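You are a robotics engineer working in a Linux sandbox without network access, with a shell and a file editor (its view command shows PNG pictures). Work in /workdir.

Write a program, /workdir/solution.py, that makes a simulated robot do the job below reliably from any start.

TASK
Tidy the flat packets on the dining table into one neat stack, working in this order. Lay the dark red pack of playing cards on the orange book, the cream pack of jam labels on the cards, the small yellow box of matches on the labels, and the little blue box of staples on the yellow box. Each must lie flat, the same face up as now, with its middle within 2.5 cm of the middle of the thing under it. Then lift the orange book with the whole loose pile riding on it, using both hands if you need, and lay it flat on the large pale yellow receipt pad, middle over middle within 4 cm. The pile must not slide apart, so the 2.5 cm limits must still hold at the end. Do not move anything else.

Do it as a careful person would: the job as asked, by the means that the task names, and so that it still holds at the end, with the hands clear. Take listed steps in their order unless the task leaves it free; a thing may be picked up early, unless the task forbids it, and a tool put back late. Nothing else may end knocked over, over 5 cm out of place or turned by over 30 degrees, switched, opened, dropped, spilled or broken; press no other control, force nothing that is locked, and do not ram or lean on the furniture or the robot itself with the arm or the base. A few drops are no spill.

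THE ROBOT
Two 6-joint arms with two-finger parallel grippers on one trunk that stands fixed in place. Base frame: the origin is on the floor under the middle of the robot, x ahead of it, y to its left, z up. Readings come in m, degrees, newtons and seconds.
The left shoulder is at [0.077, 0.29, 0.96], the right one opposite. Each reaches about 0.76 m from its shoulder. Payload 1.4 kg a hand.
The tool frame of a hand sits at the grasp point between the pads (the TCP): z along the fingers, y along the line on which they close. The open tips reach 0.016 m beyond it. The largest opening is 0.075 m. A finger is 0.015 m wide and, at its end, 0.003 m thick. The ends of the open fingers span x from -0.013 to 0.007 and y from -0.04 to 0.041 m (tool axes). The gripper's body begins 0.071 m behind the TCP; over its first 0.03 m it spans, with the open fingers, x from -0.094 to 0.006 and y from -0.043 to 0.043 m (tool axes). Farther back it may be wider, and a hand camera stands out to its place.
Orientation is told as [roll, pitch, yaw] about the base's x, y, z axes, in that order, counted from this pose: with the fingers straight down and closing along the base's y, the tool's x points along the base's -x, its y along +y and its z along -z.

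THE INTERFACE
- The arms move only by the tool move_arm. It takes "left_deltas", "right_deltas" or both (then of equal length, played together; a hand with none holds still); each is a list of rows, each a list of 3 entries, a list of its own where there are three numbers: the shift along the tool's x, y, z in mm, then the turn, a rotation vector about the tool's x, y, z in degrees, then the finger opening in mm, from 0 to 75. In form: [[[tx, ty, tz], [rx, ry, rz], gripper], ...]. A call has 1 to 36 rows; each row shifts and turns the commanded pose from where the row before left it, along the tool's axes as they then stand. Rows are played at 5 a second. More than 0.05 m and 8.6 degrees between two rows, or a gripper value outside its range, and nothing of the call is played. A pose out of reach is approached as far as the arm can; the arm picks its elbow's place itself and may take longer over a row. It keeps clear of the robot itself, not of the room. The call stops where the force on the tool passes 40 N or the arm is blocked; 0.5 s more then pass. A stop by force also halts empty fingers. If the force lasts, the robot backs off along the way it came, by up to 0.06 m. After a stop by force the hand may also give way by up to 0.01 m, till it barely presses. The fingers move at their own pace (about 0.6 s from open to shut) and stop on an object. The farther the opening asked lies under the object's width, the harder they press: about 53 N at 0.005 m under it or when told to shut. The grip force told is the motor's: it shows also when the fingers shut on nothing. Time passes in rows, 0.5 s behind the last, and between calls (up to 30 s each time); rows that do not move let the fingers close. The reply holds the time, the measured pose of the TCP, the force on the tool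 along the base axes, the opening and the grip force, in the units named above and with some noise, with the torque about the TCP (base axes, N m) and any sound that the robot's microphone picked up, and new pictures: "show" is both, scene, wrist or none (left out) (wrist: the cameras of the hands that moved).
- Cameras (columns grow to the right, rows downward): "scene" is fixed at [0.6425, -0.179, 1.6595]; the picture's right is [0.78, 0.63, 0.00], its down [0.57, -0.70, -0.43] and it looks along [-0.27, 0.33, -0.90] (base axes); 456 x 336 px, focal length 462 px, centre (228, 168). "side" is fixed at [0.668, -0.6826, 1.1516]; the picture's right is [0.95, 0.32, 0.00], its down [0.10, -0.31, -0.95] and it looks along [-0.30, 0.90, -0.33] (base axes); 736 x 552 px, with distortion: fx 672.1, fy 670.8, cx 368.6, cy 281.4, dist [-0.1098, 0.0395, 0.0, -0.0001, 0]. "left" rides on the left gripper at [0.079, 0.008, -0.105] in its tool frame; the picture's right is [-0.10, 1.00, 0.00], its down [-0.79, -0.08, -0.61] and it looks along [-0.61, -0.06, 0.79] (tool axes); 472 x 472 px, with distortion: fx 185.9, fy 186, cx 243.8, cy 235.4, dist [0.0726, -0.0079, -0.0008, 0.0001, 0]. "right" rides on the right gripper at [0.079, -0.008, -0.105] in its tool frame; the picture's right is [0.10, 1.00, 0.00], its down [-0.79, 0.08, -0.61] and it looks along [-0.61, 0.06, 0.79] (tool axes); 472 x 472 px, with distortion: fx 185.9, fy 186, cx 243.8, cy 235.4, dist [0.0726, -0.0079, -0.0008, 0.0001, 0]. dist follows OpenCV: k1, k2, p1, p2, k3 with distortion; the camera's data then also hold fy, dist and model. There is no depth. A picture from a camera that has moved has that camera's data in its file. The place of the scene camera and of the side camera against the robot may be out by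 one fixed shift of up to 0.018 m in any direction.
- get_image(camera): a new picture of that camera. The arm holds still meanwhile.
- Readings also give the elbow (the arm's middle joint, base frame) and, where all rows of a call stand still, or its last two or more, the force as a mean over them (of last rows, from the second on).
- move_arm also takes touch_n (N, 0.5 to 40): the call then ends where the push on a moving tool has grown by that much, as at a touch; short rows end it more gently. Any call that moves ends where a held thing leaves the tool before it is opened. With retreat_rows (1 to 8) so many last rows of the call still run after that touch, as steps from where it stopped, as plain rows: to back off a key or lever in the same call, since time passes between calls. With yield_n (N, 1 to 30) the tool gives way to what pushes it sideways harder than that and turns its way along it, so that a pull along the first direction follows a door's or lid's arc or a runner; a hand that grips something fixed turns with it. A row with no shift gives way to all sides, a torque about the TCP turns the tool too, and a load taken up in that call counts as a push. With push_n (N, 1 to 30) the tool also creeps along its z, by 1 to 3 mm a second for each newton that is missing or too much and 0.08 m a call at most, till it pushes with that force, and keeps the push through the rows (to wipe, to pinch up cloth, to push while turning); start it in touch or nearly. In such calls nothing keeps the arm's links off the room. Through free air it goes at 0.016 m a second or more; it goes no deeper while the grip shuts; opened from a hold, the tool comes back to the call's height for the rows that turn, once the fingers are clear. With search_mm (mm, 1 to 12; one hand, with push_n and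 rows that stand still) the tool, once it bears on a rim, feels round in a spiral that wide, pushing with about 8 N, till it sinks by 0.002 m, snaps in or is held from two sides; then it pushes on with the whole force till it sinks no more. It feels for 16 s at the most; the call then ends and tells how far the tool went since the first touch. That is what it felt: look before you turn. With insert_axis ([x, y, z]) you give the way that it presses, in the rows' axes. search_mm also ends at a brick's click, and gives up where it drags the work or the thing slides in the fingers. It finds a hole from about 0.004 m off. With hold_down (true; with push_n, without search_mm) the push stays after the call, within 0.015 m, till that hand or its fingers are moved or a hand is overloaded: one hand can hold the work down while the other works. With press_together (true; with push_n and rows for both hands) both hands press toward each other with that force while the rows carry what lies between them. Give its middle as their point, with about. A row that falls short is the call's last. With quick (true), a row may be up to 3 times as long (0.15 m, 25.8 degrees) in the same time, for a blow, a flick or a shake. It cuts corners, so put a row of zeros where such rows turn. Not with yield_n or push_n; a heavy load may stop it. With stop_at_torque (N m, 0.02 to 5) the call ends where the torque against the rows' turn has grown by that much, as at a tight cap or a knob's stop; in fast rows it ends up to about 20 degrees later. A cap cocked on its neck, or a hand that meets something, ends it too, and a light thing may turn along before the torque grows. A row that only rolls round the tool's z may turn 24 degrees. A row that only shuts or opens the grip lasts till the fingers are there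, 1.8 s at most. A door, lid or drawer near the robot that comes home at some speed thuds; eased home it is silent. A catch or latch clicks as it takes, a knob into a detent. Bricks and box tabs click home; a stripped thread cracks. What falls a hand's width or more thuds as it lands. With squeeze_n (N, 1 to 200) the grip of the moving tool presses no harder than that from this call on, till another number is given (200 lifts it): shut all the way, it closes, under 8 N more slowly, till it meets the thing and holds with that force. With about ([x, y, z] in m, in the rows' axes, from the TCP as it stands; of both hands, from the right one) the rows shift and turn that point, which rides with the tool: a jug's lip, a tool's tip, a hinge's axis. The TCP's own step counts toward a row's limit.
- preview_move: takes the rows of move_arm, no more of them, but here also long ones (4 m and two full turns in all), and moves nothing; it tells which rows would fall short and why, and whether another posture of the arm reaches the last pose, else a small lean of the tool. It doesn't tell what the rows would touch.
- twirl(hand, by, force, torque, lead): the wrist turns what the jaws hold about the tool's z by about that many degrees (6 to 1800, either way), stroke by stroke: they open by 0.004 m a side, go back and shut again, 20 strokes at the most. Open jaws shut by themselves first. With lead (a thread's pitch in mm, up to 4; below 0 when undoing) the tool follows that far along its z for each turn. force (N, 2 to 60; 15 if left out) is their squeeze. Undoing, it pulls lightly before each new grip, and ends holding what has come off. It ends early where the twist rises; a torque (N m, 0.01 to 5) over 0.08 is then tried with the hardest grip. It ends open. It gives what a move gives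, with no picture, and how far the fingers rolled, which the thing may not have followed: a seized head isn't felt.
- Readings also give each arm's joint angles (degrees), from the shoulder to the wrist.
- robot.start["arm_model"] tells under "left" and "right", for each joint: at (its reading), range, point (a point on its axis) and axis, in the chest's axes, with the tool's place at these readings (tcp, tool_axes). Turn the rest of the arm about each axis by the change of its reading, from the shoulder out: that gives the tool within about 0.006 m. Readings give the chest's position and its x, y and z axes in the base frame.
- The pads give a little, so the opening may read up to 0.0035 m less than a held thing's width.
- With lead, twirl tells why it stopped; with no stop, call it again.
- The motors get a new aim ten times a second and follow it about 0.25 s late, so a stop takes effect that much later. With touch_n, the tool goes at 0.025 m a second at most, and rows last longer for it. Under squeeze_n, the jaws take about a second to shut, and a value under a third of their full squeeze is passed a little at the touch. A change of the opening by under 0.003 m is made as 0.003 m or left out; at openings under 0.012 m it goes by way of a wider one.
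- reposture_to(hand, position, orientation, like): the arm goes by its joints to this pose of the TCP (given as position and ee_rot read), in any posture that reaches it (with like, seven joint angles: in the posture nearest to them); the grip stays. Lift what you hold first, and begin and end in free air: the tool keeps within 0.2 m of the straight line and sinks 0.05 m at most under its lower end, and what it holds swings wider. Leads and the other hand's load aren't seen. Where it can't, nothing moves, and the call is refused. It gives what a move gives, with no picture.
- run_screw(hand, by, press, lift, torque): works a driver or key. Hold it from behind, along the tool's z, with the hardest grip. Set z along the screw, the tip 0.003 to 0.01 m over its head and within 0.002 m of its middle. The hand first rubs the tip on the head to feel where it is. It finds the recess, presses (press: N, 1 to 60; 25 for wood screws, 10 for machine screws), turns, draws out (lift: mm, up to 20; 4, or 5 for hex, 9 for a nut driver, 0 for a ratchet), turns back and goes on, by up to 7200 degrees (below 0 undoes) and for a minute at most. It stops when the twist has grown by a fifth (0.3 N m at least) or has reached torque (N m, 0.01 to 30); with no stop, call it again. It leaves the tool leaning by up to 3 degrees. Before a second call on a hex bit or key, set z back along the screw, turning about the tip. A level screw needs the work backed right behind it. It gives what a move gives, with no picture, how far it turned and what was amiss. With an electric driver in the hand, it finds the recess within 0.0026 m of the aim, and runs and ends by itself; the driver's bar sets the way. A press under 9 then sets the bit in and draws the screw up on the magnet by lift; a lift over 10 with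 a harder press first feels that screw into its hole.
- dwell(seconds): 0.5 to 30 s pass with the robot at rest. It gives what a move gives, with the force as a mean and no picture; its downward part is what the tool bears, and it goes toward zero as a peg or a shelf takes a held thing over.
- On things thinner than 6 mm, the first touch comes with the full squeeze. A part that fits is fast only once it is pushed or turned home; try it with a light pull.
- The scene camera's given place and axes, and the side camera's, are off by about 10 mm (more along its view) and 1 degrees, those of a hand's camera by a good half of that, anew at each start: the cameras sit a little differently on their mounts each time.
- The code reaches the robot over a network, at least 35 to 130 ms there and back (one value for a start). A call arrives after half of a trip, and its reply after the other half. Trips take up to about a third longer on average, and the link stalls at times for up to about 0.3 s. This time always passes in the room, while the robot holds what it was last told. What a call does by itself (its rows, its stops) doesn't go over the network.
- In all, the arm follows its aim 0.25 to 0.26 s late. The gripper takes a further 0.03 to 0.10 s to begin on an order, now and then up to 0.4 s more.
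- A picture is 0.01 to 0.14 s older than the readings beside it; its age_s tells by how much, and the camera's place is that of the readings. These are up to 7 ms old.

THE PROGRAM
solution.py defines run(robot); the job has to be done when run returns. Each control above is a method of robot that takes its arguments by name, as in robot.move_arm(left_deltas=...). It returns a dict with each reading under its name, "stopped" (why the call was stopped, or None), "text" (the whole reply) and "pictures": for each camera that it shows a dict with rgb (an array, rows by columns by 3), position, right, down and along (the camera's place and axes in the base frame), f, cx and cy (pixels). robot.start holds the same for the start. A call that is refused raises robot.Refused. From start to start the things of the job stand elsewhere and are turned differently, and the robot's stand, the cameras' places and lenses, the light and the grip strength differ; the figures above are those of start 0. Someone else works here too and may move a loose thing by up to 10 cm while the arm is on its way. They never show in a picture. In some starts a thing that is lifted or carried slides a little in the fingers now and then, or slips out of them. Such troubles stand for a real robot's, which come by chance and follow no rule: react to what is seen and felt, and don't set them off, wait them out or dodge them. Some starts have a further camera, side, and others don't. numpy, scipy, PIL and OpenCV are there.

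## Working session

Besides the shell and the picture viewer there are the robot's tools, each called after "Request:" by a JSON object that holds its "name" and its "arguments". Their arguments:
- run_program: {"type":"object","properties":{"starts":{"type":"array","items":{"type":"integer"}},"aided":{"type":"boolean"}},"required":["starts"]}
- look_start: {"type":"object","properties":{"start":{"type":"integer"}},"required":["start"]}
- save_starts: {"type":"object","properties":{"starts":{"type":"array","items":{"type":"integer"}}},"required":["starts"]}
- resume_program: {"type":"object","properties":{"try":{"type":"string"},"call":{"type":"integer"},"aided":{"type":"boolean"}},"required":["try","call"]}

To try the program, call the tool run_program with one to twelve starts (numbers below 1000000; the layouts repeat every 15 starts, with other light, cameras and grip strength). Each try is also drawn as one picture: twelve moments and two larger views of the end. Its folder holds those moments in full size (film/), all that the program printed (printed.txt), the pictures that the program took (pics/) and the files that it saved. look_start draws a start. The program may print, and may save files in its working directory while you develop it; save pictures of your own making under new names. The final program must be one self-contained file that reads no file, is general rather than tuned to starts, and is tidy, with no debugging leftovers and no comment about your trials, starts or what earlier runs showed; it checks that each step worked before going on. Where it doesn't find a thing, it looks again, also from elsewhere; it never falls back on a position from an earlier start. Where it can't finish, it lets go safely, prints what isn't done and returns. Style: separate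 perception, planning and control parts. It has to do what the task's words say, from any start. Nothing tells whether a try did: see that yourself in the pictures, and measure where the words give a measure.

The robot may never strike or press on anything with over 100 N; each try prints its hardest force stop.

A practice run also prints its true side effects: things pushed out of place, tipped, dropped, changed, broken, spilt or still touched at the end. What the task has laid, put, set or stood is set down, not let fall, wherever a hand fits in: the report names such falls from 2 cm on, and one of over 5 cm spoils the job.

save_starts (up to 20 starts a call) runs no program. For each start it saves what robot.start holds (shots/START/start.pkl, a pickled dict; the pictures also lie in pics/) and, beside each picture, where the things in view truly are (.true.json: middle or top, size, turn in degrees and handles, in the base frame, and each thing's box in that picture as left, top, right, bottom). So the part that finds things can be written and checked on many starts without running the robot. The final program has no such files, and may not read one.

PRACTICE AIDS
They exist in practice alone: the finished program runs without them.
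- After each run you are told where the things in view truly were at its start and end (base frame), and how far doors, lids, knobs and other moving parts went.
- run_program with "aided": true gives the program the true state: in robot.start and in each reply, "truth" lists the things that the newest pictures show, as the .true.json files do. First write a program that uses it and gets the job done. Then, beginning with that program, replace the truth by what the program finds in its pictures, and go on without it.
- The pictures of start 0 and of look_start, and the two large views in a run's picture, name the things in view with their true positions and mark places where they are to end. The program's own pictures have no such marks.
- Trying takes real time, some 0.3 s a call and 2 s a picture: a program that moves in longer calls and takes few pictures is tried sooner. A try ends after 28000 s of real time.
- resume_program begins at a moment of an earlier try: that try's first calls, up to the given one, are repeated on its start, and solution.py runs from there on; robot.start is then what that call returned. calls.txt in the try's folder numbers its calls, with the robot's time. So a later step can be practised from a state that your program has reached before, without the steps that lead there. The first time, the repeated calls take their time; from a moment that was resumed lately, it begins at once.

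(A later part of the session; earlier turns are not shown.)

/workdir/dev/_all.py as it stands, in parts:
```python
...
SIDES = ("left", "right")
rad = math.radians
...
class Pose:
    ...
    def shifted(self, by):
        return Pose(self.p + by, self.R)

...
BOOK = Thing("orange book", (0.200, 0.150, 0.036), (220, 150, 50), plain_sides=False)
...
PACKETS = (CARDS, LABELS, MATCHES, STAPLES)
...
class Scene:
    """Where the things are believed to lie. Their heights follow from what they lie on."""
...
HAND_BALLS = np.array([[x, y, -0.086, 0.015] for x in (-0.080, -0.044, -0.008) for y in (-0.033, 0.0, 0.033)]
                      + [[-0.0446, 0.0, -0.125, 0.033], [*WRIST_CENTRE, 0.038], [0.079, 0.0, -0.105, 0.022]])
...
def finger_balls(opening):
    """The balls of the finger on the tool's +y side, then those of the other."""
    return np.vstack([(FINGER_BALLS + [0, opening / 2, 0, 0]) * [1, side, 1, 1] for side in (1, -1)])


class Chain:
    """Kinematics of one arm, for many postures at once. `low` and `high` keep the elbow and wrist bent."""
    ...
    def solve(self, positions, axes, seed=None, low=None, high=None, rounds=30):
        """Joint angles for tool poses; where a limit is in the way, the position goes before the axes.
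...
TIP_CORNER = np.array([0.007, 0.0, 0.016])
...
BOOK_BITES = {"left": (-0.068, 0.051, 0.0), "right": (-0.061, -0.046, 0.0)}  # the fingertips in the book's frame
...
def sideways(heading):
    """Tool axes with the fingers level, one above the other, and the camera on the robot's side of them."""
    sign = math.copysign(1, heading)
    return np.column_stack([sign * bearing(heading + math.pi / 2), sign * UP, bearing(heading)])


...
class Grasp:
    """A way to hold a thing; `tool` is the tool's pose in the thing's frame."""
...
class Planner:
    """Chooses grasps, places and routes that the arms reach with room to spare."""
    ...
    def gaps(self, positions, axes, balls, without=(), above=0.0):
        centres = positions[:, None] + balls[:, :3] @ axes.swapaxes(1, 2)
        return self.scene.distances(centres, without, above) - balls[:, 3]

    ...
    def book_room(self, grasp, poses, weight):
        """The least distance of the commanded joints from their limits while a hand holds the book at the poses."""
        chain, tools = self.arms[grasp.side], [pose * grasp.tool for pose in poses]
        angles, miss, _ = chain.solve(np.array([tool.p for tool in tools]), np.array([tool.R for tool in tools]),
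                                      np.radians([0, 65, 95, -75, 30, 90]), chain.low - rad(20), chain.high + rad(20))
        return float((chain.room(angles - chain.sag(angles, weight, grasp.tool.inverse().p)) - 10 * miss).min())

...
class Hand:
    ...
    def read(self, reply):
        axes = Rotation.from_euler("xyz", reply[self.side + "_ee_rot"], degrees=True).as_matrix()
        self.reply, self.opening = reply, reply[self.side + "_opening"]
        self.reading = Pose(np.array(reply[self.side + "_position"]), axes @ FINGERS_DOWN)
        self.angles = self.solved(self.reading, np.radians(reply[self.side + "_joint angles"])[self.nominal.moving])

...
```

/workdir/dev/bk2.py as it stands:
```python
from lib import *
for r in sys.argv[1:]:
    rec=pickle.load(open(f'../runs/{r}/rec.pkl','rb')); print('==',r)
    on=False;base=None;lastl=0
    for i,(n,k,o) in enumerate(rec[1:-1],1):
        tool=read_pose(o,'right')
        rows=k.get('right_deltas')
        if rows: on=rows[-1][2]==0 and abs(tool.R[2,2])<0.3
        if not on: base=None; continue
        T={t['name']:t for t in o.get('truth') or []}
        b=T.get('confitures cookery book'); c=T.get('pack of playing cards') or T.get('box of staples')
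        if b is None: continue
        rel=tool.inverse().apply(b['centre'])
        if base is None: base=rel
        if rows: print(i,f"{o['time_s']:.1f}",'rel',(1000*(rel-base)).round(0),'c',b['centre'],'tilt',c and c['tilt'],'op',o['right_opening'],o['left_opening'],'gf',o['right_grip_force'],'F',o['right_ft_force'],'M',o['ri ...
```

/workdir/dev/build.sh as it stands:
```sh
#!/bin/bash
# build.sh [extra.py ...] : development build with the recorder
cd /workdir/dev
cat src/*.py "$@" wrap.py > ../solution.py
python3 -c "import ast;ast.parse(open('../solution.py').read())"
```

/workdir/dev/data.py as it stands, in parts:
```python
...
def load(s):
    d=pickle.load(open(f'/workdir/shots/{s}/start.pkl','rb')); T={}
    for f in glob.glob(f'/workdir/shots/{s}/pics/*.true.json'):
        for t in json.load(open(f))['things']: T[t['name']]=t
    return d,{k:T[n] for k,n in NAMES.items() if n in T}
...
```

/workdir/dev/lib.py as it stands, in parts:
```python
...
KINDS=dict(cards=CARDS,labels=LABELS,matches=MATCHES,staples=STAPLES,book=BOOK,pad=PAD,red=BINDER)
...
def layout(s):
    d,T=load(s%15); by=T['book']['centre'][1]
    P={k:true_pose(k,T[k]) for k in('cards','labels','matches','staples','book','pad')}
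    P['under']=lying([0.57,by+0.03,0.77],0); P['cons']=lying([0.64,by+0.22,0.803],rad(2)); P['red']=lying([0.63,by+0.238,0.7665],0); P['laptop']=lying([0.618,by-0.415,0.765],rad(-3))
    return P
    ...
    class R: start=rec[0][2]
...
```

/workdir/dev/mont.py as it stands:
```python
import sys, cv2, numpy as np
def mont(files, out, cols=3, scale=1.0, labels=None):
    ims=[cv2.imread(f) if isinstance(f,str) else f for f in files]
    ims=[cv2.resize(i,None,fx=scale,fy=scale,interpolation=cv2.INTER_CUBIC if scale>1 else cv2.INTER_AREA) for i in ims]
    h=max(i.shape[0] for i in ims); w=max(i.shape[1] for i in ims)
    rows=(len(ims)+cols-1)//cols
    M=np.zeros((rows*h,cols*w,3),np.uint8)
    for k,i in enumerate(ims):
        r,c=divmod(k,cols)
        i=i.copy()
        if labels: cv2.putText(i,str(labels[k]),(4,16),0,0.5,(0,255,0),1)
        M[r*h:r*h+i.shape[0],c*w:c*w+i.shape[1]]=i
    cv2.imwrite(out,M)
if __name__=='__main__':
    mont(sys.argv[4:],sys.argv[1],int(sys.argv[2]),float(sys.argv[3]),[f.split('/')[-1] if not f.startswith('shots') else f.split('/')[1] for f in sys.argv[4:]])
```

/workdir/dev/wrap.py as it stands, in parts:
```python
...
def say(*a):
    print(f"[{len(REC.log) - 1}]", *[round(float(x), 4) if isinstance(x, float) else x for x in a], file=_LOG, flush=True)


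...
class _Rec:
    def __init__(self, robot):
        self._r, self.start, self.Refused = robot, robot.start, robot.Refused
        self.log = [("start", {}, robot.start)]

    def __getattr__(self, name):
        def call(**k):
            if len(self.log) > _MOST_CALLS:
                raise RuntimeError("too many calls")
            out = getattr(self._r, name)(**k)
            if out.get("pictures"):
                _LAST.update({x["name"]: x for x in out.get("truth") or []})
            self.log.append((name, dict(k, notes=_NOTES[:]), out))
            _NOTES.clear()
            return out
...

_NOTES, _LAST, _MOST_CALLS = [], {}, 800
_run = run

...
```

```bash
cd /workdir/dev && for r in 013_start32 012_start3 012_start8 012_start16 012_start22 011_start5 011_start3 010_start0 009_start0 008_start0 008_start3; do OMP_NUM_THREADS=1 python3 bk2.py $r | awk 'NR==1 || ($0 !~ /op [0-9.]+ 0.03[56]/)' | cut -c1-150 | sed -n '1p;3,14p'; grep "book plan" ../runs/$r/log.txt | cut -c1-100; done; ls ../runs | head -40; sed -n 1,60p explib.py
```

```text
== 013_start32
249 445.7 rel [0. 0. 0.] c [0.57, -0.04, 0.808] tilt 0 op 0.0361 0.0569 gf 60.6 F [3.0, -1.7, -0.1] M [0.51, -0.04, 0.1] LF 1.7
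250 448.4 rel [-0. -4.  1.] c [0.573, -0.037, 0.818] tilt 2 op 0.0359 0.0569 gf 60.2 F [5.8, -0.1, -15.6] M [-0.57, 0.74, 0.08] LF 1.1
251 449.5 rel [ 1. -3.  1.] c [0.571, -0.037, 0.825] tilt 1 op 0.0359 0.0569 gf 60.0 F [4.9, 0.3, -12.5] M [-0.58, 0.58, 0.06] LF 3.3
252 450.3 rel [ 1. -3.  1.] c [0.57, -0.037, 0.828] tilt 1 op 0.0359 0.0569 gf 60.1 F [1.9, -0.8, -9.4] M [-0.57, 0.62, 0.07] LF 1.4
254 453.1 rel [ 1. -4.  1.] c [0.57, -0.036, 0.855] tilt 0 op 0.0357 0.0569 gf 60.1 F [3.7, 0.3, -14.7] M [-0.59, 0.38, 0.0] LF 2.1
255 454.2 rel [ 2. -4.  2.] c [0.573, -0.036, 0.866] tilt 1 op 0.0357 0.0569 gf 59.4 F [4.6, 0.0, -13.3] M [-0.56, 0.44, 0.09] LF 2.1
257 457.0 rel [ 3. -5.  3.] c [0.584, -0.036, 0.885] tilt 2 op 0.0357 0.0569 gf 60.0 F [-0.7, 0.9, -12.3] M [-0.57, 0.49, 0.04] LF 1.5
258 458.0 rel [ 3. -5.  3.] c [0.588, -0.04, 0.892] tilt 1 op 0.0357 0.0569 gf 60.1 F [-3.4, -0.1, -9.8] M [-0.54, 0.55, 0.01] LF 1.4
[214] book plan rooms 7.4154 4.9664 headings [75.0, -56.0] yaw -5.0 offset [-0.024 -0.006  0.064]
== 012_start3
263 403.5 rel [0. 0. 0.] c [0.57, -0.09, 0.809] tilt 1 op 0.0361 0.0568 gf 53.0 F [-3.6, -1.6, 2.7] M [0.6, -0.12, -0.21] LF 1.7
264 406.2 rel [ 1. -7.  1.] c [0.571, -0.089, 0.811] tilt 2 op 0.0359 0.0568 gf 51.9 F [2.5, -0.1, -12.5] M [-0.42, 0.57, -0.11] LF 2.1
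265 407.1 rel [-0. -5.  1.] c [0.573, -0.089, 0.826] tilt 1 op 0.0359 0.0568 gf 52.2 F [-0.2, 0.2, -6.9] M [-0.54, 0.54, -0.14] LF 2.1
266 408.1 rel [-0. -6.  1.] c [0.568, -0.088, 0.823] tilt 1 op 0.0359 0.0568 gf 52.2 F [-4.5, 0.0, -3.3] M [-0.59, 0.65, -0.13] LF 2.7
268 411.2 rel [ 0. -6.  1.] c [0.572, -0.087, 0.846] tilt 1 op 0.0359 0.0568 gf 52.0 F [-1.6, 0.0, -7.5] M [-0.56, 0.61, -0.05] LF 2.0
269 412.4 rel [-0. -7.  0.] c [0.574, -0.087, 0.856] tilt 1 op 0.0359 0.0568 gf 52.4 F [-1.5, -0.3, -11.4] M [-0.53, 0.56, -0.11] LF 2.5
271 414.9 rel [ 0. -8.  0.] c [0.578, -0.086, 0.879] tilt 1 op 0.0359 0.0568 gf 52.0 F [2.0, -0.4, -15.2] M [-0.56, 0.44, -0.2] LF 0.7
272 416.1 rel [ 0. -8.  1.] c [0.578, -0.084, 0.9] tilt 2 op 0.0359 0.0568 gf 52.1 F [4.1, -0.7, -13.7] M [-0.58, 0.47, -0.03] LF 1.2
273 417.1 rel [ 0. -9.  1.] c [0.581, -0.083, 0.895] tilt 2 op 0.0359 0.0568 gf 52.4 F [3.0, -0.1, -13.2] M [-0.56, 0.48, -0.02] LF 2.4
[228] book plan rooms -5.4024 3.0101 headings [75.0, -56.0] yaw -7.0 offset [-0.022 -0.006  0.064]
== 012_start8
279 482.9 rel [0. 0. 0.] c [0.57, -0.14, 0.809] tilt 0 op 0.0362 0.0598 gf 56.4 F [1.5, -0.4, -0.2] M [0.7, -0.23, -0.01] LF 1.0
280 485.7 rel [ 1. -7.  2.] c [0.569, -0.14, 0.812] tilt 3 op 0.0358 0.0598 gf 57.1 F [4.3, 0.1, -12.1] M [-0.35, 0.63, 0.06] LF 1.9
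281 487.2 rel [ 1. -5.  2.] c [0.576, -0.137, 0.825] tilt 1 op 0.0358 0.0598 gf 56.6 F [-4.9, 0.9, -2.8] M [-0.57, 0.61, -0.12] LF 1.5
282 488.5 rel [ 1. -5.  1.] c [0.562, -0.135, 0.815] tilt 1 op 0.0358 0.0598 gf 57.2 F [3.0, -1.4, -11.1] M [-0.59, 0.57, 0.01] LF 1.5
284 491.1 rel [ 2. -5.  1.] c [0.565, -0.135, 0.826] tilt 3 op 0.0358 0.0598 gf 56.2 F [4.0, -1.1, -16.3] M [-0.63, 0.43, -0.01] LF 0.6
285 493.0 rel [ 1. -5.  2.] c [0.57, -0.135, 0.854] tilt 2 op 0.0358 0.0598 gf 56.5 F [2.0, -0.5, -13.7] M [-0.65, 0.45, -0.1] LF 0.0
286 494.3 rel [ 2. -5.  2.] c [0.569, -0.135, 0.859] tilt 1 op 0.0358 0.0598 gf 57.1 F [5.1, -0.8, -13.2] M [-0.61, 0.57, -0.11] LF 0.7
287 495.5 rel [ 3. -6.  2.] c [0.564, -0.134, 0.857] tilt 1 op 0.0358 0.0598 gf 57.2 F [6.4, -0.6, -17.5] M [-0.56, 0.55, 0.04] LF 1.5
289 498.0 rel [ 2. -7.  2.] c [0.572, -0.136, 0.88] tilt 1 op 0.0358 0.0598 gf 57.2 F [6.4, -1.5, -16.5] M [-0.62, 0.53, 0.04] LF 1.7
290 499.4 rel [ 2. -8.  2.] c [0.583, -0.137, 0.899] tilt 2 op 0.0358 0.0598 gf 56.8 F [6.4, -0.5, -15.8] M [-0.58, 0.47, 0.06] LF 0.6
291 500.5 rel [ 2. -8.  1.] c [0.582, -0.137, 0.897] tilt 3 op 0.0358 0.0598 gf 56.3 F [7.7, -1.5, -15.9] M [-0.56, 0.46, 0.09] LF 1.3
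[245] book plan rooms -2.8502 -2.428 headings [73.5, -53.0] yaw -7.0 offset [-0.02  -0.006  0.064]
== 012_start16
260 443.6 rel [0. 0. 0.] c [0.571, -0.09, 0.809] tilt 1 op 0.036 0.0581 gf 56.8 F [-0.7, -2.0, 0.5] M [0.62, -0.12, -0.12] LF 1.1
261 446.2 rel [-1. -5. -0.] c [0.571, -0.089, 0.811] tilt 1 op 0.036 0.0581 gf 56.9 F [-2.5, -0.9, -8.3] M [-0.57, 0.55, -0.08] LF 1.4
262 447.2 rel [-1. -6. -0.] c [0.572, -0.087, 0.823] tilt 0 op 0.036 0.0581 gf 56.6 F [2.3, 0.8, -9.6] M [-0.61, 0.53, -0.05] LF 1.1
264 450.2 rel [-1. -8. -0.] c [0.578, -0.087, 0.852] tilt 1 op 0.036 0.0581 gf 56.4 F [4.2, -0.2, -14.5] M [-0.6, 0.48, -0.05] LF 1.7
266 452.6 rel [ 0. -8. -0.] c [0.582, -0.087, 0.872] tilt 1 op 0.036 0.0581 gf 56.9 F [4.1, 0.9, -13.2] M [-0.56, 0.42, -0.11] LF 1.4
267 454.0 rel [-1. -8.  1.] c [0.587, -0.087, 0.888] tilt 2 op 0.036 0.0581 gf 57.2 F [0.5, 0.3, -12.6] M [-0.56, 0.43, -0.08] LF 0.7
[180] book plan rooms -8.3811 3.9032 headings [75.0, -62.0] yaw -5.0 offset [-0.024 -0.01   0.064]
[227] book plan rooms -8.843 4.8456 headings [75.0, -62.0] yaw -5.0 offset [-0.024 -0.01   0.064]
== 012_start22
220 362.4 rel [0. 0. 0.] c [0.57, -0.04, 0.808] tilt 0 op 0.036 0.0596 gf 55.3 F [-1.2, -1.2, 1.2] M [0.68, -0.1, -0.04] LF 1.6
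221 365.0 rel [ 1. -7.  1.] c [0.571, -0.038, 0.81] tilt 2 op 0.0358 0.0596 gf 53.0 F [-1.5, 0.0, -8.9] M [-0.48, 0.66, -0.12] LF 1.8
222 366.1 rel [ 1. -8.  1.] c [0.569, -0.038, 0.812] tilt 2 op 0.0358 0.0596 gf 54.4 F [3.6, 0.4, -14.9] M [-0.55, 0.59, -0.13] LF 2.1
223 367.1 rel [ 1. -7.  0.] c [0.567, -0.038, 0.816] tilt 2 op 0.0358 0.0596 gf 53.7 F [4.7, -0.2, -17.1] M [-0.59, 0.55, -0.12] LF 1.9
225 369.6 rel [ 1. -7.  0.] c [0.572, -0.037, 0.835] tilt 1 op 0.0358 0.0596 gf 53.7 F [1.2, 0.6, -15.3] M [-0.61, 0.47, -0.09] LF 1.6
226 371.1 rel [ 1. -6.  1.] c [0.577, -0.037, 0.854] tilt 2 op 0.0358 0.0596 gf 53.8 F [-0.4, 0.6, -12.4] M [-0.63, 0.64, -0.15] LF 2.2
228 373.7 rel [ 2. -6.  3.] c [0.584, -0.037, 0.872] tilt 2 op 0.0358 0.0596 gf 53.9 F [0.1, 0.9, -12.7] M [-0.59, 0.49, -0.16] LF 2.0
229 375.4 rel [ 3. -8.  4.] c [0.597, -0.044, 0.891] tilt 2 op 0.0358 0.0596 gf 54.1 F [-0.6, 1.5, -13.3] M [-0.63, 0.56, -0.17] LF 0.9
[192] book plan rooms -5.8749 4.1622 headings [75.0, -59.00000000000001] yaw -5.0 offset [-0.024 -0.
== 011_start5
280 506.9 rel [0. 0. 0.] c [0.57, -0.04, 0.809] tilt 1 op 0.036 0.0583 gf 56.6 F [-0.3, -1.9, 1.6] M [0.63, -0.01, 0.01] LF 1.4
281 509.4 rel [ 1. -4.  1.] c [0.571, -0.037, 0.814] tilt 2 op 0.036 0.0583 gf 56.5 F [-3.1, -1.3, -7.3] M [-0.63, 0.58, 0.0] LF 1.6
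282 510.6 rel [ 1. -4.  1.] c [0.571, -0.037, 0.816] tilt 1 op 0.036 0.0583 gf 56.8 F [4.2, -0.2, -13.2] M [-0.6, 0.44, -0.06] LF 1.4
283 511.6 rel [ 2. -4.  1.] c [0.566, -0.036, 0.818] tilt 1 op 0.036 0.0583 gf 56.7 F [0.0, -0.2, -9.3] M [-0.67, 0.53, -0.08] LF 1.6
285 513.9 rel [ 2. -5.  2.] c [0.57, -0.035, 0.839] tilt 0 op 0.036 0.0583 gf 57.9 F [4.7, 0.9, -14.6] M [-0.58, 0.4, -0.04] LF 1.9
286 515.3 rel [ 4. -4.  1.] c [0.573, -0.036, 0.858] tilt 1 op 0.036 0.0583 gf 57.6 F [4.6, -0.1, -14.0] M [-0.63, 0.44, 0.1] LF 1.8
288 517.6 rel [ 4. -5.  4.] c [0.582, -0.036, 0.867] tilt 2 op 0.036 0.0583 gf 56.8 F [1.5, 0.2, -14.1] M [-0.58, 0.39, -0.02] LF 1.7
289 519.2 rel [ 3. -5.  4.] c [0.594, -0.042, 0.891] tilt 1 op 0.036 0.0583 gf 56.9 F [0.4, 0.8, -14.0] M [-0.57, 0.45, -0.06] LF 1.8
[249] book plan rooms 1.9536 8.6452 headings [75.0, -62.0] yaw 0.0 offset [-0.022 -0.006  0.024]
== 011_start3
369 625.3 rel [0. 0. 0.] c [0.57, -0.09, 0.809] tilt 1 op 0.0361 0.0598 gf 53.1 F [-1.7, -1.6, 1.9] M [0.62, -0.1, -0.08] LF 1.7
370 628.0 rel [ 1. -7.  1.] c [0.571, -0.089, 0.811] tilt 2 op 0.0359 0.0598 gf 52.9 F [2.0, 0.1, -13.2] M [-0.44, 0.54, -0.08] LF 1.8
371 629.0 rel [ 1. -6.  1.] c [0.572, -0.089, 0.823] tilt 1 op 0.0359 0.0598 gf 52.7 F [1.2, -0.2, -10.4] M [-0.58, 0.58, -0.16] LF 1.7
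373 632.0 rel [ 0. -7.  0.] c [0.58, -0.089, 0.851] tilt 1 op 0.0359 0.0598 gf 52.8 F [1.9, -0.2, -12.2] M [-0.59, 0.45, -0.09] LF 2.5
374 633.0 rel [ 0. -7.  0.] c [0.582, -0.088, 0.853] tilt 2 op 0.0359 0.0598 gf 53.0 F [-0.4, -0.5, -13.0] M [-0.58, 0.48, -0.09] LF 1.8
375 633.7 rel [ 0. -8.  1.] c [0.583, -0.088, 0.857] tilt 2 op 0.0359 0.0598 gf 52.5 F [-1.4, -0.7, -11.8] M [-0.55, 0.56, -0.14] LF 1.7
377 636.5 rel [ 1. -8.  1.] c [0.59, -0.088, 0.896] tilt 2 op 0.0359 0.0598 gf 53.4 F [2.0, 0.1, -13.1] M [-0.57, 0.44, -0.14] LF 1.5
462 766.5 rel [0. 0. 0.] c [0.602, 0.1, 0.853] tilt 36 op 0.0361 0.058 gf 52.8 F [-5.6, -2.0, 3.6] M [0.15, -0.02, -0.04] LF 1.6
463 767.3 rel [0. 0. 0.] c [0.602, 0.1, 0.853] tilt 36 op 0.0361 0.058 gf 53.3 F [-4.0, -2.2, 2.9] M [0.14, -0.04, 0.01] LF 2.0
464 769.9 rel [ 2. -8.  1.] c [0.603, 0.103, 0.862] tilt 36 op 0.0359 0.058 gf 53.2 F [-3.3, -1.2, -10.2] M [-0.44, 0.42, -0.08] LF 1.7
465 770.9 rel [ 1. -8.  1.] c [0.602, 0.103, 0.868] tilt 36 op 0.0359 0.058 gf 52.7 F [-3.9, -1.5, -8.6] M [-0.49, 0.45, -0.1] LF 2.5
466 771.9 rel [ 2. -7.  2.] c [0.6, 0.104, 0.871] tilt 36 op 0.0359 0.058 gf 53.3 F [0.3, 0.6, -8.5] M [-0.43, 0.46, -0.15] LF 1.3
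[334] book plan rooms -5.6964 3.113 headings [75.0, -71.0] yaw 0.0 offset [-0.022 -0.006  0.024]
[433] book plan rooms 10.1024 8.8503 headings [75.0, -65.0] yaw 0.0 offset [-0.022 -0.006  0.024]
== 010_start0
216 328.1 rel [0. 0. 0.] c [0.57, -0.04, 0.808] tilt 0 op 0.0362 0.0597 gf 53.0 F [-2.2, -0.7, 0.1] M [0.69, -0.16, -0.09] LF 1.8
217 330.7 rel [ 1. -7.  0.] c [0.571, -0.039, 0.81] tilt 2 op 0.0359 0.0597 gf 51.4 F [-2.2, -0.3, -11.0] M [-0.33, 0.54, -0.09] LF 0.6
218 331.8 rel [ 0. -7.  1.] c [0.571, -0.038, 0.813] tilt 2 op 0.0359 0.0597 gf 51.0 F [-3.1, 0.3, -6.8] M [-0.63, 0.62, -0.11] LF 1.3
219 332.7 rel [ 1. -8.  1.] c [0.57, -0.037, 0.814] tilt 2 op 0.0359 0.0597 gf 50.8 F [5.1, 0.4, -15.9] M [-0.61, 0.55, -0.12] LF 1.5
221 335.1 rel [ 2. -7.  1.] c [0.574, -0.037, 0.839] tilt 1 op 0.0359 0.0597 gf 51.3 F [3.8, -0.6, -13.8] M [-0.65, 0.54, -0.11] LF 1.6
222 336.4 rel [ 3. -8.  2.] c [0.578, -0.037, 0.856] tilt 0 op 0.0359 0.0597 gf 51.3 F [5.1, 0.0, -15.5] M [-0.6, 0.44, -0.08] LF 1.8
224 339.4 rel [ 2. -8.  1.] c [0.579, -0.038, 0.9] tilt 1 op 0.0359 0.0597 gf 51.3 F [6.6, 0.7, -17.2] M [-0.55, 0.48, 0.01] LF 1.4
225 340.4 rel [ 2. -8.  2.] c [0.582, -0.04, 0.896] tilt 2 op 0.0359 0.0597 gf 51.3 F [4.4, -0.1, -12.3] M [-0.56, 0.52, -0.03] LF 1.7
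[187] book plan rooms -2.8164 8.9041 headings [75.0, -59.00000000000001] yaw 0.0 offset [-0.024 -0.0
== 008_start0
204 302.6 rel [0. 0. 0.] c [0.57, -0.04, 0.808] tilt 0 op 0.0365 0.0751 gf 52.8 F [-2.8, -1.8, 1.5] M [0.63, -0.12, -0.01] LF -0.2
208 310.7 rel [-0. -2.  0.] c [0.57, -0.04, 0.81] tilt 1 op 0.0365 0.0751 gf 53.1 F [1.3, 0.0, -5.7] M [-0.01, -0.35, -0.06] LF -2.2
209 311.9 rel [-0. -3.  2.] c [0.571, -0.039, 0.813] tilt 3 op 0.0362 0.0751 gf 53.2 F [2.0, -0.6, -8.5] M [0.02, -0.36, -0.11] LF -1.5
210 312.9 rel [ 0. -4.  2.] c [0.571, -0.039, 0.817] tilt 5 op 0.0359 0.0751 gf 52.9 F [0.4, 1.8, -9.0] M [-0.04, -0.27, -0.11] LF -1.4
211 313.6 rel [-1. -5.  2.] c [0.572, -0.039, 0.82] tilt 6 op 0.0359 0.0751 gf 53.2 F [3.6, 1.0, -10.8] M [-0.18, 0.01, -0.16] LF -1.2
212 314.4 rel [-1. -5.  2.] c [0.57, -0.039, 0.82] tilt 6 op 0.0359 0.0751 gf 53.2 F [-1.0, 2.1, -8.6] M [-0.25, 0.11, -0.28] LF -1.7
213 315.1 rel [-3. -5.  0.] c [0.57, -0.039, 0.819] tilt 6 op 0.0359 0.0751 gf 52.9 F [-7.1, -0.8, -1.0] M [-0.4, 0.36, -0.16] LF -2.1
214 315.9 rel [-1. -7.  2.] c [0.569, -0.039, 0.817] tilt 5 op 0.0359 0.0751 gf 53.0 F [0.6, 0.6, -7.7] M [-0.39, 0.36, -0.1] LF -1.8
215 316.6 rel [-1. -7.  2.] c [0.569, -0.039, 0.817] tilt 5 op 0.0359 0.0751 gf 53.4 F [-0.7, 0.5, -7.9] M [-0.47, 0.33, -0.11] LF -1.6
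217 319.2 rel [-1. -7.  2.] c [0.567, -0.039, 0.83] tilt 6 op 0.0359 0.0751 gf 53.0 F [3.4, 1.1, -13.6] M [-0.59, 0.55, -0.14] LF -2.4
218 321.0 rel [ 0. -8.  2.] c [0.56, -0.039, 0.875] tilt 4 op 0.0359 0.0751 gf 52.6 F [2.5, 0.2, -13.1] M [-0.57, 0.55, -0.14] LF -0.4
219 322.0 rel [ 0. -6.  2.] c [0.567, -0.04, 0.885] tilt 3 op 0.0359 0.0751 gf 52.9 F [-7.1, 1.5, -7.4] M [-0.6, 0.36, -0.05] LF -2.1
== 008_start3
002_start0
003_start0
006_start0
006_start1
007_start0
007_start11
007_start13
007_start2
007_start27
007_start32
007_start44
007_start5
007_start51
007_start54
007_start55
007_start8
008_start0
008_start3
009_start0
010_start0
011_start16
011_start22
011_start3
011_start5
012_start16
012_start22
012_start3
012_start8
013_start12
013_start14
013_start32
013_start4
013_start5
013_start51
013_start54
013_start55
import pickle
class Log:
    def __init__(s, robot):
        s.r=robot; s.rec=[('start',{},robot.start)]; s.last=robot.start
        s.cmd={h:(np.array(robot.start[h+'_position']),rpy_to_R(robot.start[h+'_ee_rot'])) for h in('left','right')}
        s.grip={'left':75.0,'right':75.0}
        s.chain={h:Chain(robot.start,h) for h in('left','right')}
    def call(s,name,tag='',**k):
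        out=getattr(s.r,name)(**k); s.rec.append((name,dict(k,tag=tag,cmd=dict(s.cmd)),out))
        if 'left_position' in out: s.last=out
        return out
    def pose(s,h): return np.array(s.last[h+'_position']),rpy_to_R(s.last[h+'_ee_rot'])
    def rows(s,h,way,step=0.03,turn=8.0):
        p,R=s.cmd[h]; rows=[]
        for (p1,R1,g) in way:
            p1=np.array(p1,float); v=rvec(R.T@R1)
            n=max(1,int(np.ceil(max(np.linalg.norm(p1-p)/step,np.degrees(np.linalg.norm(v))/turn))))
            d=(p1-p)/n
            for i in range(n):
                rows.append([list(map(float,R.T@d*1000)),list(map(float,np.degrees(v/n))),float(g)])
                R=R@rotv(v/n)
            p=p1; s.grip[h]=g
        s.cmd[h]=(p,R)
        return rows
    def go(s,h,p,R,g=None,step=0.03,turn=8.0,tag='',hold=0,**k):
        g=s.grip[h] if g is None else g
        rows=s.rows(h,[(p,R,g)],step,turn)+[[[0,0,0],[0,0,0],g]]*hold
        while rows:
            part,rows=rows[:36],rows[36:]
            kk=dict(k)
            if rows: kk.pop('show',None)
            o=s.call('move_arm',tag=tag,**{h+'_deltas':part},**kk)
            if o['stopped']: break
        s.report(h,tag)
        return o
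    def report(s,h,tag=''):
        o=s.last; p,R=s.pose(h); pc,Rc=s.cmd[h]
        print(f"{tag:12s} t={o['time_s']:.1f} {h[0]} p={np.round(p,4)} err={np.round((p-pc)*1000,1)} rot={np.round(np.degrees(rvec(R@Rc.T)),1)} F={o[h+'_ft_force']} M={o[h+'_moment']} open={o[h+'_opening']} gf={o[h+'_grip_force']} q={o[h+'_joint angles']} stop={o['stopped']}")
    def save(s):
        pickle.dump(s.rec,open('rec.pkl','wb'))
def truth(o):
    t=o.get('truth')
    if isinstance(t,dict): t=t.get('things',t)
    return {x['name']:x for x in t}Traceback (most recent call last):
  File "/workdir/dev/bk2.py", line 3, in <module>
    rec=pickle.load(open(f'../runs/{r}/rec.pkl','rb')); print('==',r)
                    ~~~~^^^^^^^^^^^^^^^^^^^^^^^^^^^^^
FileNotFoundError: [Errno 2] No such file or directory: '../runs/009_start0/rec.pkl'
grep: ../runs/009_start0/log.txt: No such file or directory
grep: ../runs/008_start0/log.txt: No such file or directory
grep: ../runs/008_start3/log.txt: No such file or directory
```

```bash
cd /workdir/dev && cat k6.py | head -40; cat data.py | head -30; python3 - <<'E'
import pickle
L=pickle.load(open('/workdir/runs/013_start5/rec.pkl','rb'))
print(L[0][2]['arm_model']['right']['range'])
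E
```

```text
from lib import *
for s in (0,1,8):
    d,_=load(s); P=layout(s); P['cons']=lying(P['cons'].p,0); sc=Scene(); sc.poses={KINDS[k]:p for k,p in P.items()}
    t=time.time(); Planner(sc,{side:Chain(d,side) for side in SIDES}).book_plan(); print(time.time()-t)
import pickle, json, glob, numpy as np
NAMES={'cards':'pack of playing cards','labels':'pack of jam labels','matches':'box of matches','staples':'box of staples','book':'confitures cookery book','pad':'pad of rent receipts','under':'pains cookery book','cons':'conserves cookery book','red':'red display book','laptop':'black laptop'}
def load(s):
    d=pickle.load(open(f'/workdir/shots/{s}/start.pkl','rb')); T={}
    for f in glob.glob(f'/workdir/shots/{s}/pics/*.true.json'):
        for t in json.load(open(f))['things']: T[t['name']]=t
    return d,{k:T[n] for k,n in NAMES.items() if n in T}
def proj(pic,P):
    P=np.asarray(P,float)-pic['position']
    x=P@pic['right'];y=P@pic['down'];z=P@pic['along']
    x=x/z;y=y/z
    if 'dist' in pic:
        k1,k2,p1,p2,k3=pic['dist'];r2=x*x+y*y;g=1+k1*r2+k2*r2*r2+k3*r2**3
        x,y=x*g+2*p1*x*y+p2*(r2+2*x*x),y*g+p1*(r2+2*y*y)+2*p2*x*y
    return np.stack([pic['f']*x+pic['cx'],pic.get('fy',pic['f'])*y+pic['cy']],-1)
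[[-148.0, 173.0], [-88.0, 118.0], [0.0, 0.0], [2.0, 175.0], [-88.0, 88.0], [2.0, 178.0], [-118.0, 118.0]]
```

```bash
cd /workdir/dev && cat > k7.py <<'E'
from lib import *
def G(side,h,bite):
    ax=sideways(rad(h)); return Grasp(side,BOOK,Pose(np.array(bite)-ax@TIP_CORNER,ax),0.036)
for s in (0,1,8):
    d,_=load(s); P=layout(s); sc=Scene(); sc.poses={KINDS[k]:p for k,p in P.items() if KINDS[k] not in PACKETS}
    pl=Planner(sc,{side:Chain(d,side) for side in SIDES}); b=sc.poses[BOOK]
    print('layout',s,b.p)
    def ang(g,pose):
        ch=pl.arms[g.side]; t=pose*g.tool
        a,m,_=ch.solve(t.p[None],t.R[None],np.radians([0,65,95,-75,30,90]),ch.low-rad(30),ch.high+rad(30)); return np.degrees(a[0]).round().astype(int).tolist()
    for dx in (0,0.03,0.05,0.07):
        pose=b.shifted([-dx,0,0])
        print(' dx',dx,'R',[(h,round(math.degrees(pl.book_room(G('right',h,BOOK_BITES['right']),[pose],0))),round(math.degrees(pl.book_room(G('right',h,BOOK_BITES['right']),[pose],6)))) for h in (55,65,75,85,95)], ang(G('right',75,BOOK_BITES['right']),pose))
        out=[]
        for h in (-20,-35,-45,-55,-65,-75):
            g=G('left',h,BOOK_BITES['left']); t=pose*g.tool
            gap=pl.gaps(t.p[None],t.R[None],np.vstack([finger_balls(0.05),HAND_BALLS]),[BOOK],0.76)
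            out.append((h,round(math.degrees(pl.book_room(g,[pose],0))),round(math.degrees(pl.book_room(g,[pose],6))),round(1000*gap.min())))
        print('        L',out,ang(G('left',-55,BOOK_BITES['left']),pose))
E
OMP_NUM_THREADS=1 python3 k7.py
```

```text
layout 0 [ 0.57  -0.04   0.808]
 dx 0 R [(55, -6, -13), (65, 1, -5), (75, 8, 3), (85, 0, 0), (95, -9, -9)] [3, 73, 96, -79, 18, 90]
        L [(-20, -17, -27, -17), (-35, -14, -24, -26), (-45, -10, -19, -26), (-55, -4, -13, -26), (-65, 2, -5, -26), (-75, 9, 3, -43)] [16, 69, 112, -91, 51, 90]
 dx 0.03 R [(55, -12, -19), (65, -6, -11), (75, 1, -3), (85, 1, 1), (95, -9, -8)] [3, 71, 105, -86, 18, 90]
        L [(-20, -20, -31, -7), (-35, -20, -30, -10), (-45, -16, -25, -19), (-55, -11, -19, -26), (-65, -4, -12, -26), (-75, 2, -4, -26)] [17, 68, 120, -98, 53, 90]
 dx 0.05 R [(55, -17, -24), (65, -10, -16), (75, -3, -7), (85, 1, 1), (95, -8, -8)] [4, 69, 110, -90, 19, 90]
        L [(-20, -20, -31, 13), (-35, -20, -30, 8), (-45, -20, -30, 1), (-55, -15, -23, -19), (-65, -9, -16, -26), (-75, -2, -8, -26)] [18, 68, 124, -102, 54, 90]
 dx 0.07 R [(55, -20, -27), (65, -14, -20), (75, -7, -12), (85, 0, -4), (95, -8, -8)] [4, 69, 116, -94, 19, 90]
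        L [(-20, -20, -31, 33), (-35, -20, -30, 28), (-45, -20, -30, 21), (-55, -19, -28, 1), (-65, -13, -20, -17), (-75, -6, -12, -26)] [20, 68, 128, -106, 55, 90]
layout 1 [ 0.57  -0.09   0.808]
 dx 0 R [(55, -6, -12), (65, 1, -4), (75, 4, 4), (85, -6, -6), (95, -14, -14)] [-3, 73, 96, -79, 12, 90]
        L [(-20, -10, -21, -17), (-35, -9, -19, -26), (-45, -5, -15, -26), (-55, -1, -10, -26), (-65, 5, -3, -26), (-75, 12, 5, -43)] [23, 70, 108, -88, 58, 90]
 dx 0.03 R [(55, -13, -19), (65, -6, -10), (75, 1, -2), (85, -6, -6), (95, -15, -15)] [-3, 71, 105, -86, 12, 90]
        L [(-20, -15, -26, -7), (-35, -14, -25, -10), (-45, -11, -21, -19), (-55, -7, -16, -26), (-65, -1, -9, -26), (-75, 5, -1, -26)] [25, 69, 115, -94, 60, 90]
 dx 0.05 R [(55, -17, -23), (65, -10, -15), (75, -3, -6), (85, -6, -6), (95, -15, -15)] [-4, 69, 110, -90, 11, 90]
        L [(-20, -19, -29, 13), (-35, -18, -29, 8), (-45, -15, -25, 1), (-55, -11, -20, -19), (-65, -5, -13, -26), (-75, 1, -6, -26)] [26, 68, 119, -98, 61, 90]
 dx 0.07 R [(55, -20, -26), (65, -14, -19), (75, -7, -11), (85, -6, -6), (95, -15, -15)] [-4, 69, 116, -94, 11, 90]
        L [(-20, -20, -31, 33), (-35, -20, -31, 28), (-45, -19, -29, 21), (-55, -14, -24, 1), (-65, -9, -17, -17), (-75, -3, -10, -26)] [27, 68, 124, -101, 62, 90]
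layout 8 [ 0.57  -0.14   0.808]
 dx 0 R [(55, -5, -10), (65, 2, -2), (75, -2, -2), (85, -11, -11), (95, -20, -20)] [-9, 74, 94, -78, 6, 90]
        L [(-20, -3, -14, -17), (-35, -3, -13, -26), (-45, 0, -10, -26), (-55, 4, -5, -26), (-65, 9, 1, -26), (-75, 16, 9, -43)] [29, 71, 102, -83, 64, 90]
 dx 0.03 R [(55, -11, -16), (65, -4, -8), (75, -3, -3), (85, -12, -12), (95, -20, -20)] [-10, 71, 103, -84, 5, 90]
        L [(-20, -8, -18, -7), (-35, -8, -18, -10), (-45, -5, -16, -19), (-55, -2, -11, -26), (-65, 4, -5, -26), (-75, 10, 2, -26)] [31, 70, 109, -89, 66, 90]
 dx 0.05 R [(55, -16, -21), (65, -9, -12), (75, -4, -4), (85, -12, -12), (95, -20, -20)] [-11, 70, 109, -89, 4, 90]
        L [(-20, -10, -21, 13), (-35, -11, -22, 8), (-45, -9, -19, 1), (-55, -5, -15, -19), (-65, 0, -9, -26), (-75, 6, -2, -26)] [33, 69, 113, -92, 68, 90]
 dx 0.07 R [(55, -20, -25), (65, -13, -16), (75, -6, -9), (85, -13, -13), (95, -20, -20)] [-11, 69, 114, -93, 4, 90]
        L [(-20, -13, -24, 33), (-35, -14, -25, 28), (-45, -12, -23, 21), (-55, -9, -19, 1), (-65, -4, -13, -17), (-75, 2, -6, -26)] [34, 68, 118, -96, 69, 90]
```

```bash
cd /workdir/dev && python3 - <<'E'
s=open('wrap.py').read()
s=s.replace('''        self._r, self.start, self.Refused = robot, robot.start, robot.Refused
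        self.log = [("start", {}, robot.start)]
''','''        self._r, self.start, self.Refused = robot, robot.start, robot.Refused
        self.old = _pickle.load(open(_REPLAY[0], "rb"))[:_REPLAY[1] + 1] if _REPLAY else []
        if self.old:
            self.start = self.old[0][2]
        self.log = [("start", {}, self.start)]
''')
s=s.replace('''            out = getattr(self._r, name)(**k)
''','''            if len(self.log) < len(self.old):
                _, was, out = self.old[len(self.log)]
                flat = lambda d: np.array([[*r[0], *r[1], r[2]] for key in ("left_deltas", "right_deltas") for r in d.get(key, [])])
                if flat(was).shape != flat(k).shape or abs(flat(was) - flat(k)).max() > 0.05:
                    say("REPLAY DIFFERS")
            else:
                out = getattr(self._r, name)(**k)
''')
s=s.replace("_NOTES, _LAST, _MOST_CALLS = [], {}, 800","_NOTES, _LAST, _MOST_CALLS = [], {}, 800\n_REPLAY = globals().get('_REPLAY')")
open('wrap.py','w').write(s)
E
cat > ex_same.py <<'E'

_REPLAY = ("/workdir/runs/013_start5/rec.pkl", 217)
_old_run = run
def run(robot):
    L = _pickle.load(open(_REPLAY[0], "rb"))
    robot.old = []
    for i in (218, 219):
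        k = dict(L[i][1]); k.pop("notes")
        o = robot.move_arm(**k)
        T = {x["name"]: x for x in o.get("truth") or []}
        print(i, o["time_s"], o["right_position"], o["right_opening"], o["right_grip_force"], [(T[n]["centre"], T[n]["tilt"]) for n in ("confitures cookery book", "pack of playing cards") if n in T])
E
./build.sh ex_same.py
```

```text
(no output)
```

Request:
{"name": "resume_program", "arguments": {"try": "013_start5", "call": 217, "aided": true}}

```text
start 5: the program ran to its end; ended at 350 s after 2 calls; force stops 0; side effects: cookery book confitures is still touched; cookery book confitures doesn't lie flat; picture: runs/014_start5/film.png
truly, at the start (base frame, m): pack of playing cards middle [0.414, 0.261, 0.758], turned -180.0 degrees; confitures cookery book middle [0.57, -0.04, 0.808], turned 90.0 degrees; pack of jam labels middle [0.392, -0.081, 0.754], turned -90.0 degrees; box of matches middle [0.397, 0.112, 0.76], turned 42.0 degrees; box of staples middle [0.382, 0.018, 0.757], turned 51.0 degrees; pad of rent receipts middle [0.64, 0.18, 0.829], turned 180.0 degrees; pains cookery book middle [0.57, -0.01, 0.77], turned 90.0 degrees; conserves cookery book middle [0.64, 0.18, 0.803], turned 92.0 degrees; red display book cover middle [0.63, 0.206, 0.782], turned to -0.0 degrees (shut 0.0, open 170.0); red display book middle [0.63, 0.198, 0.765], turned -90.0 degrees; black lead middle [0.578, -0.328, 0.752]; torch button middle [0.649, 0.41, 0.77], slid to -0.0 (shut 0.0, open 0.002)
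truly, at the end (base frame, m): pack of playing cards middle [0.553, 0.076, 0.781], turned -90.0 degrees; confitures cookery book middle [0.568, -0.018, 0.844], turned -85.0 degrees; pack of jam labels middle [0.551, 0.083, 0.808], turned 180.0 degrees; box of matches middle [0.543, 0.083, 0.836], turned 0.0 degrees; box of staples middle [0.569, 0.163, 0.831], turned 87.0 degrees; pad of rent receipts middle [0.644, 0.191, 0.829], turned 178.0 degrees; pains cookery book middle [0.57, -0.01, 0.77], turned 87.0 degrees; conserves cookery book middle [0.64, 0.18, 0.803], turned 58.0 degrees; red display book cover middle [0.63, 0.207, 0.782], turned to -0.0 degrees (shut 0.0, open 170.0); red display book middle [0.63, 0.199, 0.765], turned -90.0 degrees; black lead middle [0.578, -0.328, 0.752]; torch button middle [0.649, 0.41, 0.77], slid to -0.0 (shut 0.0, open 0.002); laptop lid middle [0.618, -0.449, 0.776], turned to -0.0 degrees (shut 0.0, open 130.0); black laptop middle [0.618, -0.455, 0.76], turned -3.0 degrees; wind-up torch middle [0.68, 0.438, 0.77], turned -90.0 degrees; torch crank middle [0.712, 0.46, 0.819], turned to 0.0 degrees (shut 0.0, open 360.0)
truly, parts that move: red display book cover turns from 0 (shut) to 170 (open) degrees: -0 at the start, -0 to -0 on the way, -0 at the end; torch button slides from 0 (shut) to 2 (open) mm: -0 at the start, -0 to -0 on the way, -0 at the end; laptop lid turns from 0 (shut) to 130 (open) degrees: -0 at the start, -0 to -0 on the way, -0 at the end; torch crank turns from 0 (shut) to 360 (open) degrees: 0 at the start, 0 to 0 on the way, 0 at the end
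218 348.7 [0.5195, -0.0951, 0.8605] 0.0434 56.8 [([0.568, -0.024, 0.838], 88), ([0.558, 0.064, 0.827], 40)]
219 349.5 [0.5188, -0.0953, 0.8578] 0.0397 57.0 [([0.568, -0.018, 0.844], 90), ([0.553, 0.076, 0.781], 74)]
```

```bash
cd /workdir/dev && cat > ex_same.py <<'E'

_REPLAY = ("/workdir/runs/013_start5/rec.pkl", 217)
def run(robot):
    L = _pickle.load(open(_REPLAY[0], "rb"))
    robot.old = []
    def show(i, o):
        T = {x["name"]: x for x in o.get("truth") or []}
        print(i, o["time_s"], o["right_position"], o["right_ee_rot"], o["right_opening"], o["right_grip_force"], o["right_ft_force"], [(T[n]["centre"], T[n]["tilt"]) for n in ("confitures cookery book", "pack of playing cards") if n in T])
    for i in range(4):
        show("still", robot.move_arm(right_deltas=[[[0, 0, 0], [0, 0, 0], 0]]))
    for row in L[218][1]["right_deltas"] * 2:
        half = [[v / 2 for v in row[0]], [v / 2 for v in row[1]], 0]
        for _ in range(2):
            show("up", robot.move_arm(right_deltas=[half]))
E
./build.sh ex_same.py
```

```text
(no output)
```

Request:
{"name": "resume_program", "arguments": {"try": "013_start5", "call": 217, "aided": true}}

```text
start 5: the program ran to its end; ended at 362 s after 20 calls; force stops 0; side effects: cookery book confitures is still touched; box of staples was dropped, not set down; cookery book confitures doesn't lie flat; picture: runs/015_start5/film.png
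truly, at the start (base frame, m): pack of playing cards middle [0.414, 0.261, 0.758], turned -180.0 degrees; confitures cookery book middle [0.57, -0.04, 0.808], turned 90.0 degrees; pack of jam labels middle [0.392, -0.081, 0.754], turned -90.0 degrees; box of matches middle [0.397, 0.112, 0.76], turned 42.0 degrees; box of staples middle [0.382, 0.018, 0.757], turned 51.0 degrees; pad of rent receipts middle [0.64, 0.18, 0.829], turned 180.0 degrees; pains cookery book middle [0.57, -0.01, 0.77], turned 90.0 degrees; conserves cookery book middle [0.64, 0.18, 0.803], turned 92.0 degrees; red display book cover middle [0.63, 0.206, 0.782], turned to -0.0 degrees (shut 0.0, open 170.0); red display book middle [0.63, 0.198, 0.765], turned -90.0 degrees; black lead middle [0.578, -0.328, 0.752]; torch button middle [0.649, 0.41, 0.77], slid to -0.0 (shut 0.0, open 0.002)
truly, at the end (base frame, m): pack of playing cards middle [0.568, 0.037, 0.865], turned -87.0 degrees; confitures cookery book middle [0.572, -0.024, 0.849], turned -103.0 degrees; pack of jam labels middle [0.567, 0.04, 0.877], turned -178.0 degrees; box of matches middle [0.568, 0.054, 0.889], turned 16.0 degrees; box of staples middle [0.569, 0.075, 0.781], turned 90.0 degrees; pad of rent receipts middle [0.64, 0.18, 0.829], turned -180.0 degrees; pains cookery book middle [0.57, -0.01, 0.77], turned 70.0 degrees; conserves cookery book middle [0.64, 0.18, 0.803], turned 98.0 degrees; red display book cover middle [0.63, 0.206, 0.782], turned to -0.0 degrees (shut 0.0, open 170.0); red display book middle [0.63, 0.199, 0.765], turned -90.0 degrees; black lead middle [0.578, -0.328, 0.752]; torch button middle [0.649, 0.41, 0.77], slid to -0.0 (shut 0.0, open 0.002); laptop lid middle [0.618,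 -0.449, 0.776], turned to -0.0 degrees (shut 0.0, open 130.0); black laptop middle [0.618, -0.455, 0.76], turned -3.0 degrees; wind-up torch middle [0.68, 0.438, 0.77], turned -90.0 degrees; torch crank middle [0.712, 0.46, 0.819], turned to 0.0 degrees (shut 0.0, open 360.0)
truly, parts that move: red display book cover turns from 0 (shut) to 170 (open) degrees: -0 at the start, -0 to -0 on the way, -0 at the end; torch button slides from 0 (shut) to 2 (open) mm: -0 at the start, -0 to -0 on the way, -0 at the end; laptop lid turns from 0 (shut) to 130 (open) degrees: -0 at the start, -0 to -0 on the way, -0 at the end; torch crank turns from 0 (shut) to 360 (open) degrees: 0 at the start, 0 to 0 on the way, 0 at the end
[([0.564, -0.035, 0.815], 89), ([0.562, -0.033, 0.841], 2)]
still 350.4 [0.5121, -0.0953, 0.8156] [87.9, 0.9, -15.5] 0.036 56.6 [4.3, 0.2, -13.5] [([0.564, -0.035, 0.815], 89), ([0.562, -0.033, 0.841], 2)]
up 351.1 [0.512, -0.0952, 0.8189] [88.0, 1.5, -15.5] 0.036 56.9 [-1.2, -0.3, -8.2] [([0.564, -0.035, 0.818], 89), ([0.562, -0.033, 0.844], 2)]
up 351.9 [0.5125, -0.0951, 0.8202] [88.1, 1.3, -15.5] 0.036 56.4 [1.5, 0.2, -13.0] [([0.564, -0.035, 0.819], 89), ([0.562, -0.033, 0.845], 2)]
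up 352.6 [0.5133, -0.0948, 0.8242] [88.2, 0.9, -15.5] 0.036 56.7 [5.1, 0.8, -16.5] [([0.565, -0.035, 0.823], 89), ([0.563, -0.033, 0.849], 2)]
up 353.4 [0.5145, -0.095, 0.8276] [88.4, 0.5, -15.5] 0.036 57.3 [4.3, -0.3, -14.0] [([0.567, -0.035, 0.827], 90), ([0.564, -0.033, 0.853], 2)]
up 354.1 [0.5147, -0.0952, 0.8293] [88.4, 1.2, -15.6] 0.036 57.2 [4.7, 0.0, -14.4] [([0.566, -0.035, 0.829], 89), ([0.564, -0.033, 0.855], 2)]
up 354.9 [0.5165, -0.0948, 0.8491] [90.2, -4.1, -14.8] 0.0434 42.4 [-1.9, -0.7, -4.8] [([0.568, -0.029, 0.832], 90), ([0.56, 0.019, 0.843], 19)]
up 355.6 [0.5163, -0.0948, 0.8453] [89.3, -1.3, -14.7] 0.0387 56.4 [1.7, -0.1, -3.3] [([0.568, -0.024, 0.835], 89), ([0.562, 0.037, 0.85], 11)]
up 356.4 [0.5153, -0.095, 0.8436] [89.1, -0.5, -15.0] 0.0387 56.6 [3.2, 0.9, -5.2] [([0.567, -0.024, 0.832], 88), ([0.562, 0.037, 0.848], 11)]
up 357.1 [0.5157, -0.0951, 0.844] [89.1, -0.1, -15.2] 0.0387 56.4 [4.9, 1.0, -8.3] [([0.568, -0.024, 0.832], 88), ([0.563, 0.037, 0.847], 11)]
up 357.9 [0.5159, -0.0951, 0.8448] [89.1, -0.1, -15.2] 0.0387 56.8 [4.1, -0.3, -7.3] [([0.568, -0.024, 0.833], 88), ([0.563, 0.037, 0.848], 11)]
up 358.6 [0.5171, -0.0964, 0.8488] [89.2, -0.3, -15.4] 0.0387 57.0 [6.8, 0.3, -10.6] [([0.569, -0.024, 0.837], 88), ([0.564, 0.037, 0.852], 10)]
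up 359.4 [0.517, -0.0956, 0.8509] [89.2, 0.2, -15.4] 0.0387 57.1 [0.1, 0.4, -4.5] [([0.569, -0.024, 0.839], 88), ([0.564, 0.037, 0.855], 10)]
up 360.1 [0.5169, -0.0959, 0.8522] [89.2, 0.1, -15.4] 0.0387 57.5 [4.5, -1.0, -13.6] [([0.569, -0.024, 0.84], 88), ([0.564, 0.037, 0.856], 10)]
up 360.9 [0.518, -0.096, 0.8535] [89.1, 1.0, -15.7] 0.0387 57.1 [0.1, -0.1, -9.0] [([0.57, -0.024, 0.841], 87), ([0.565, 0.037, 0.857], 10)]
up 361.6 [0.519, -0.0954, 0.8589] [89.3, 0.4, -15.6] 0.0387 56.6 [3.1, 0.0, -12.9] [([0.571, -0.024, 0.847], 88), ([0.567, 0.037, 0.863], 10)]
up 362.4 [0.5199, -0.0955, 0.8614] [89.4, 0.7, -15.8] 0.0387 57.4 [3.5, 0.0, -10.6] [([0.572, -0.024, 0.849], 87), ([0.568, 0.037, 0.865], 10)]
```

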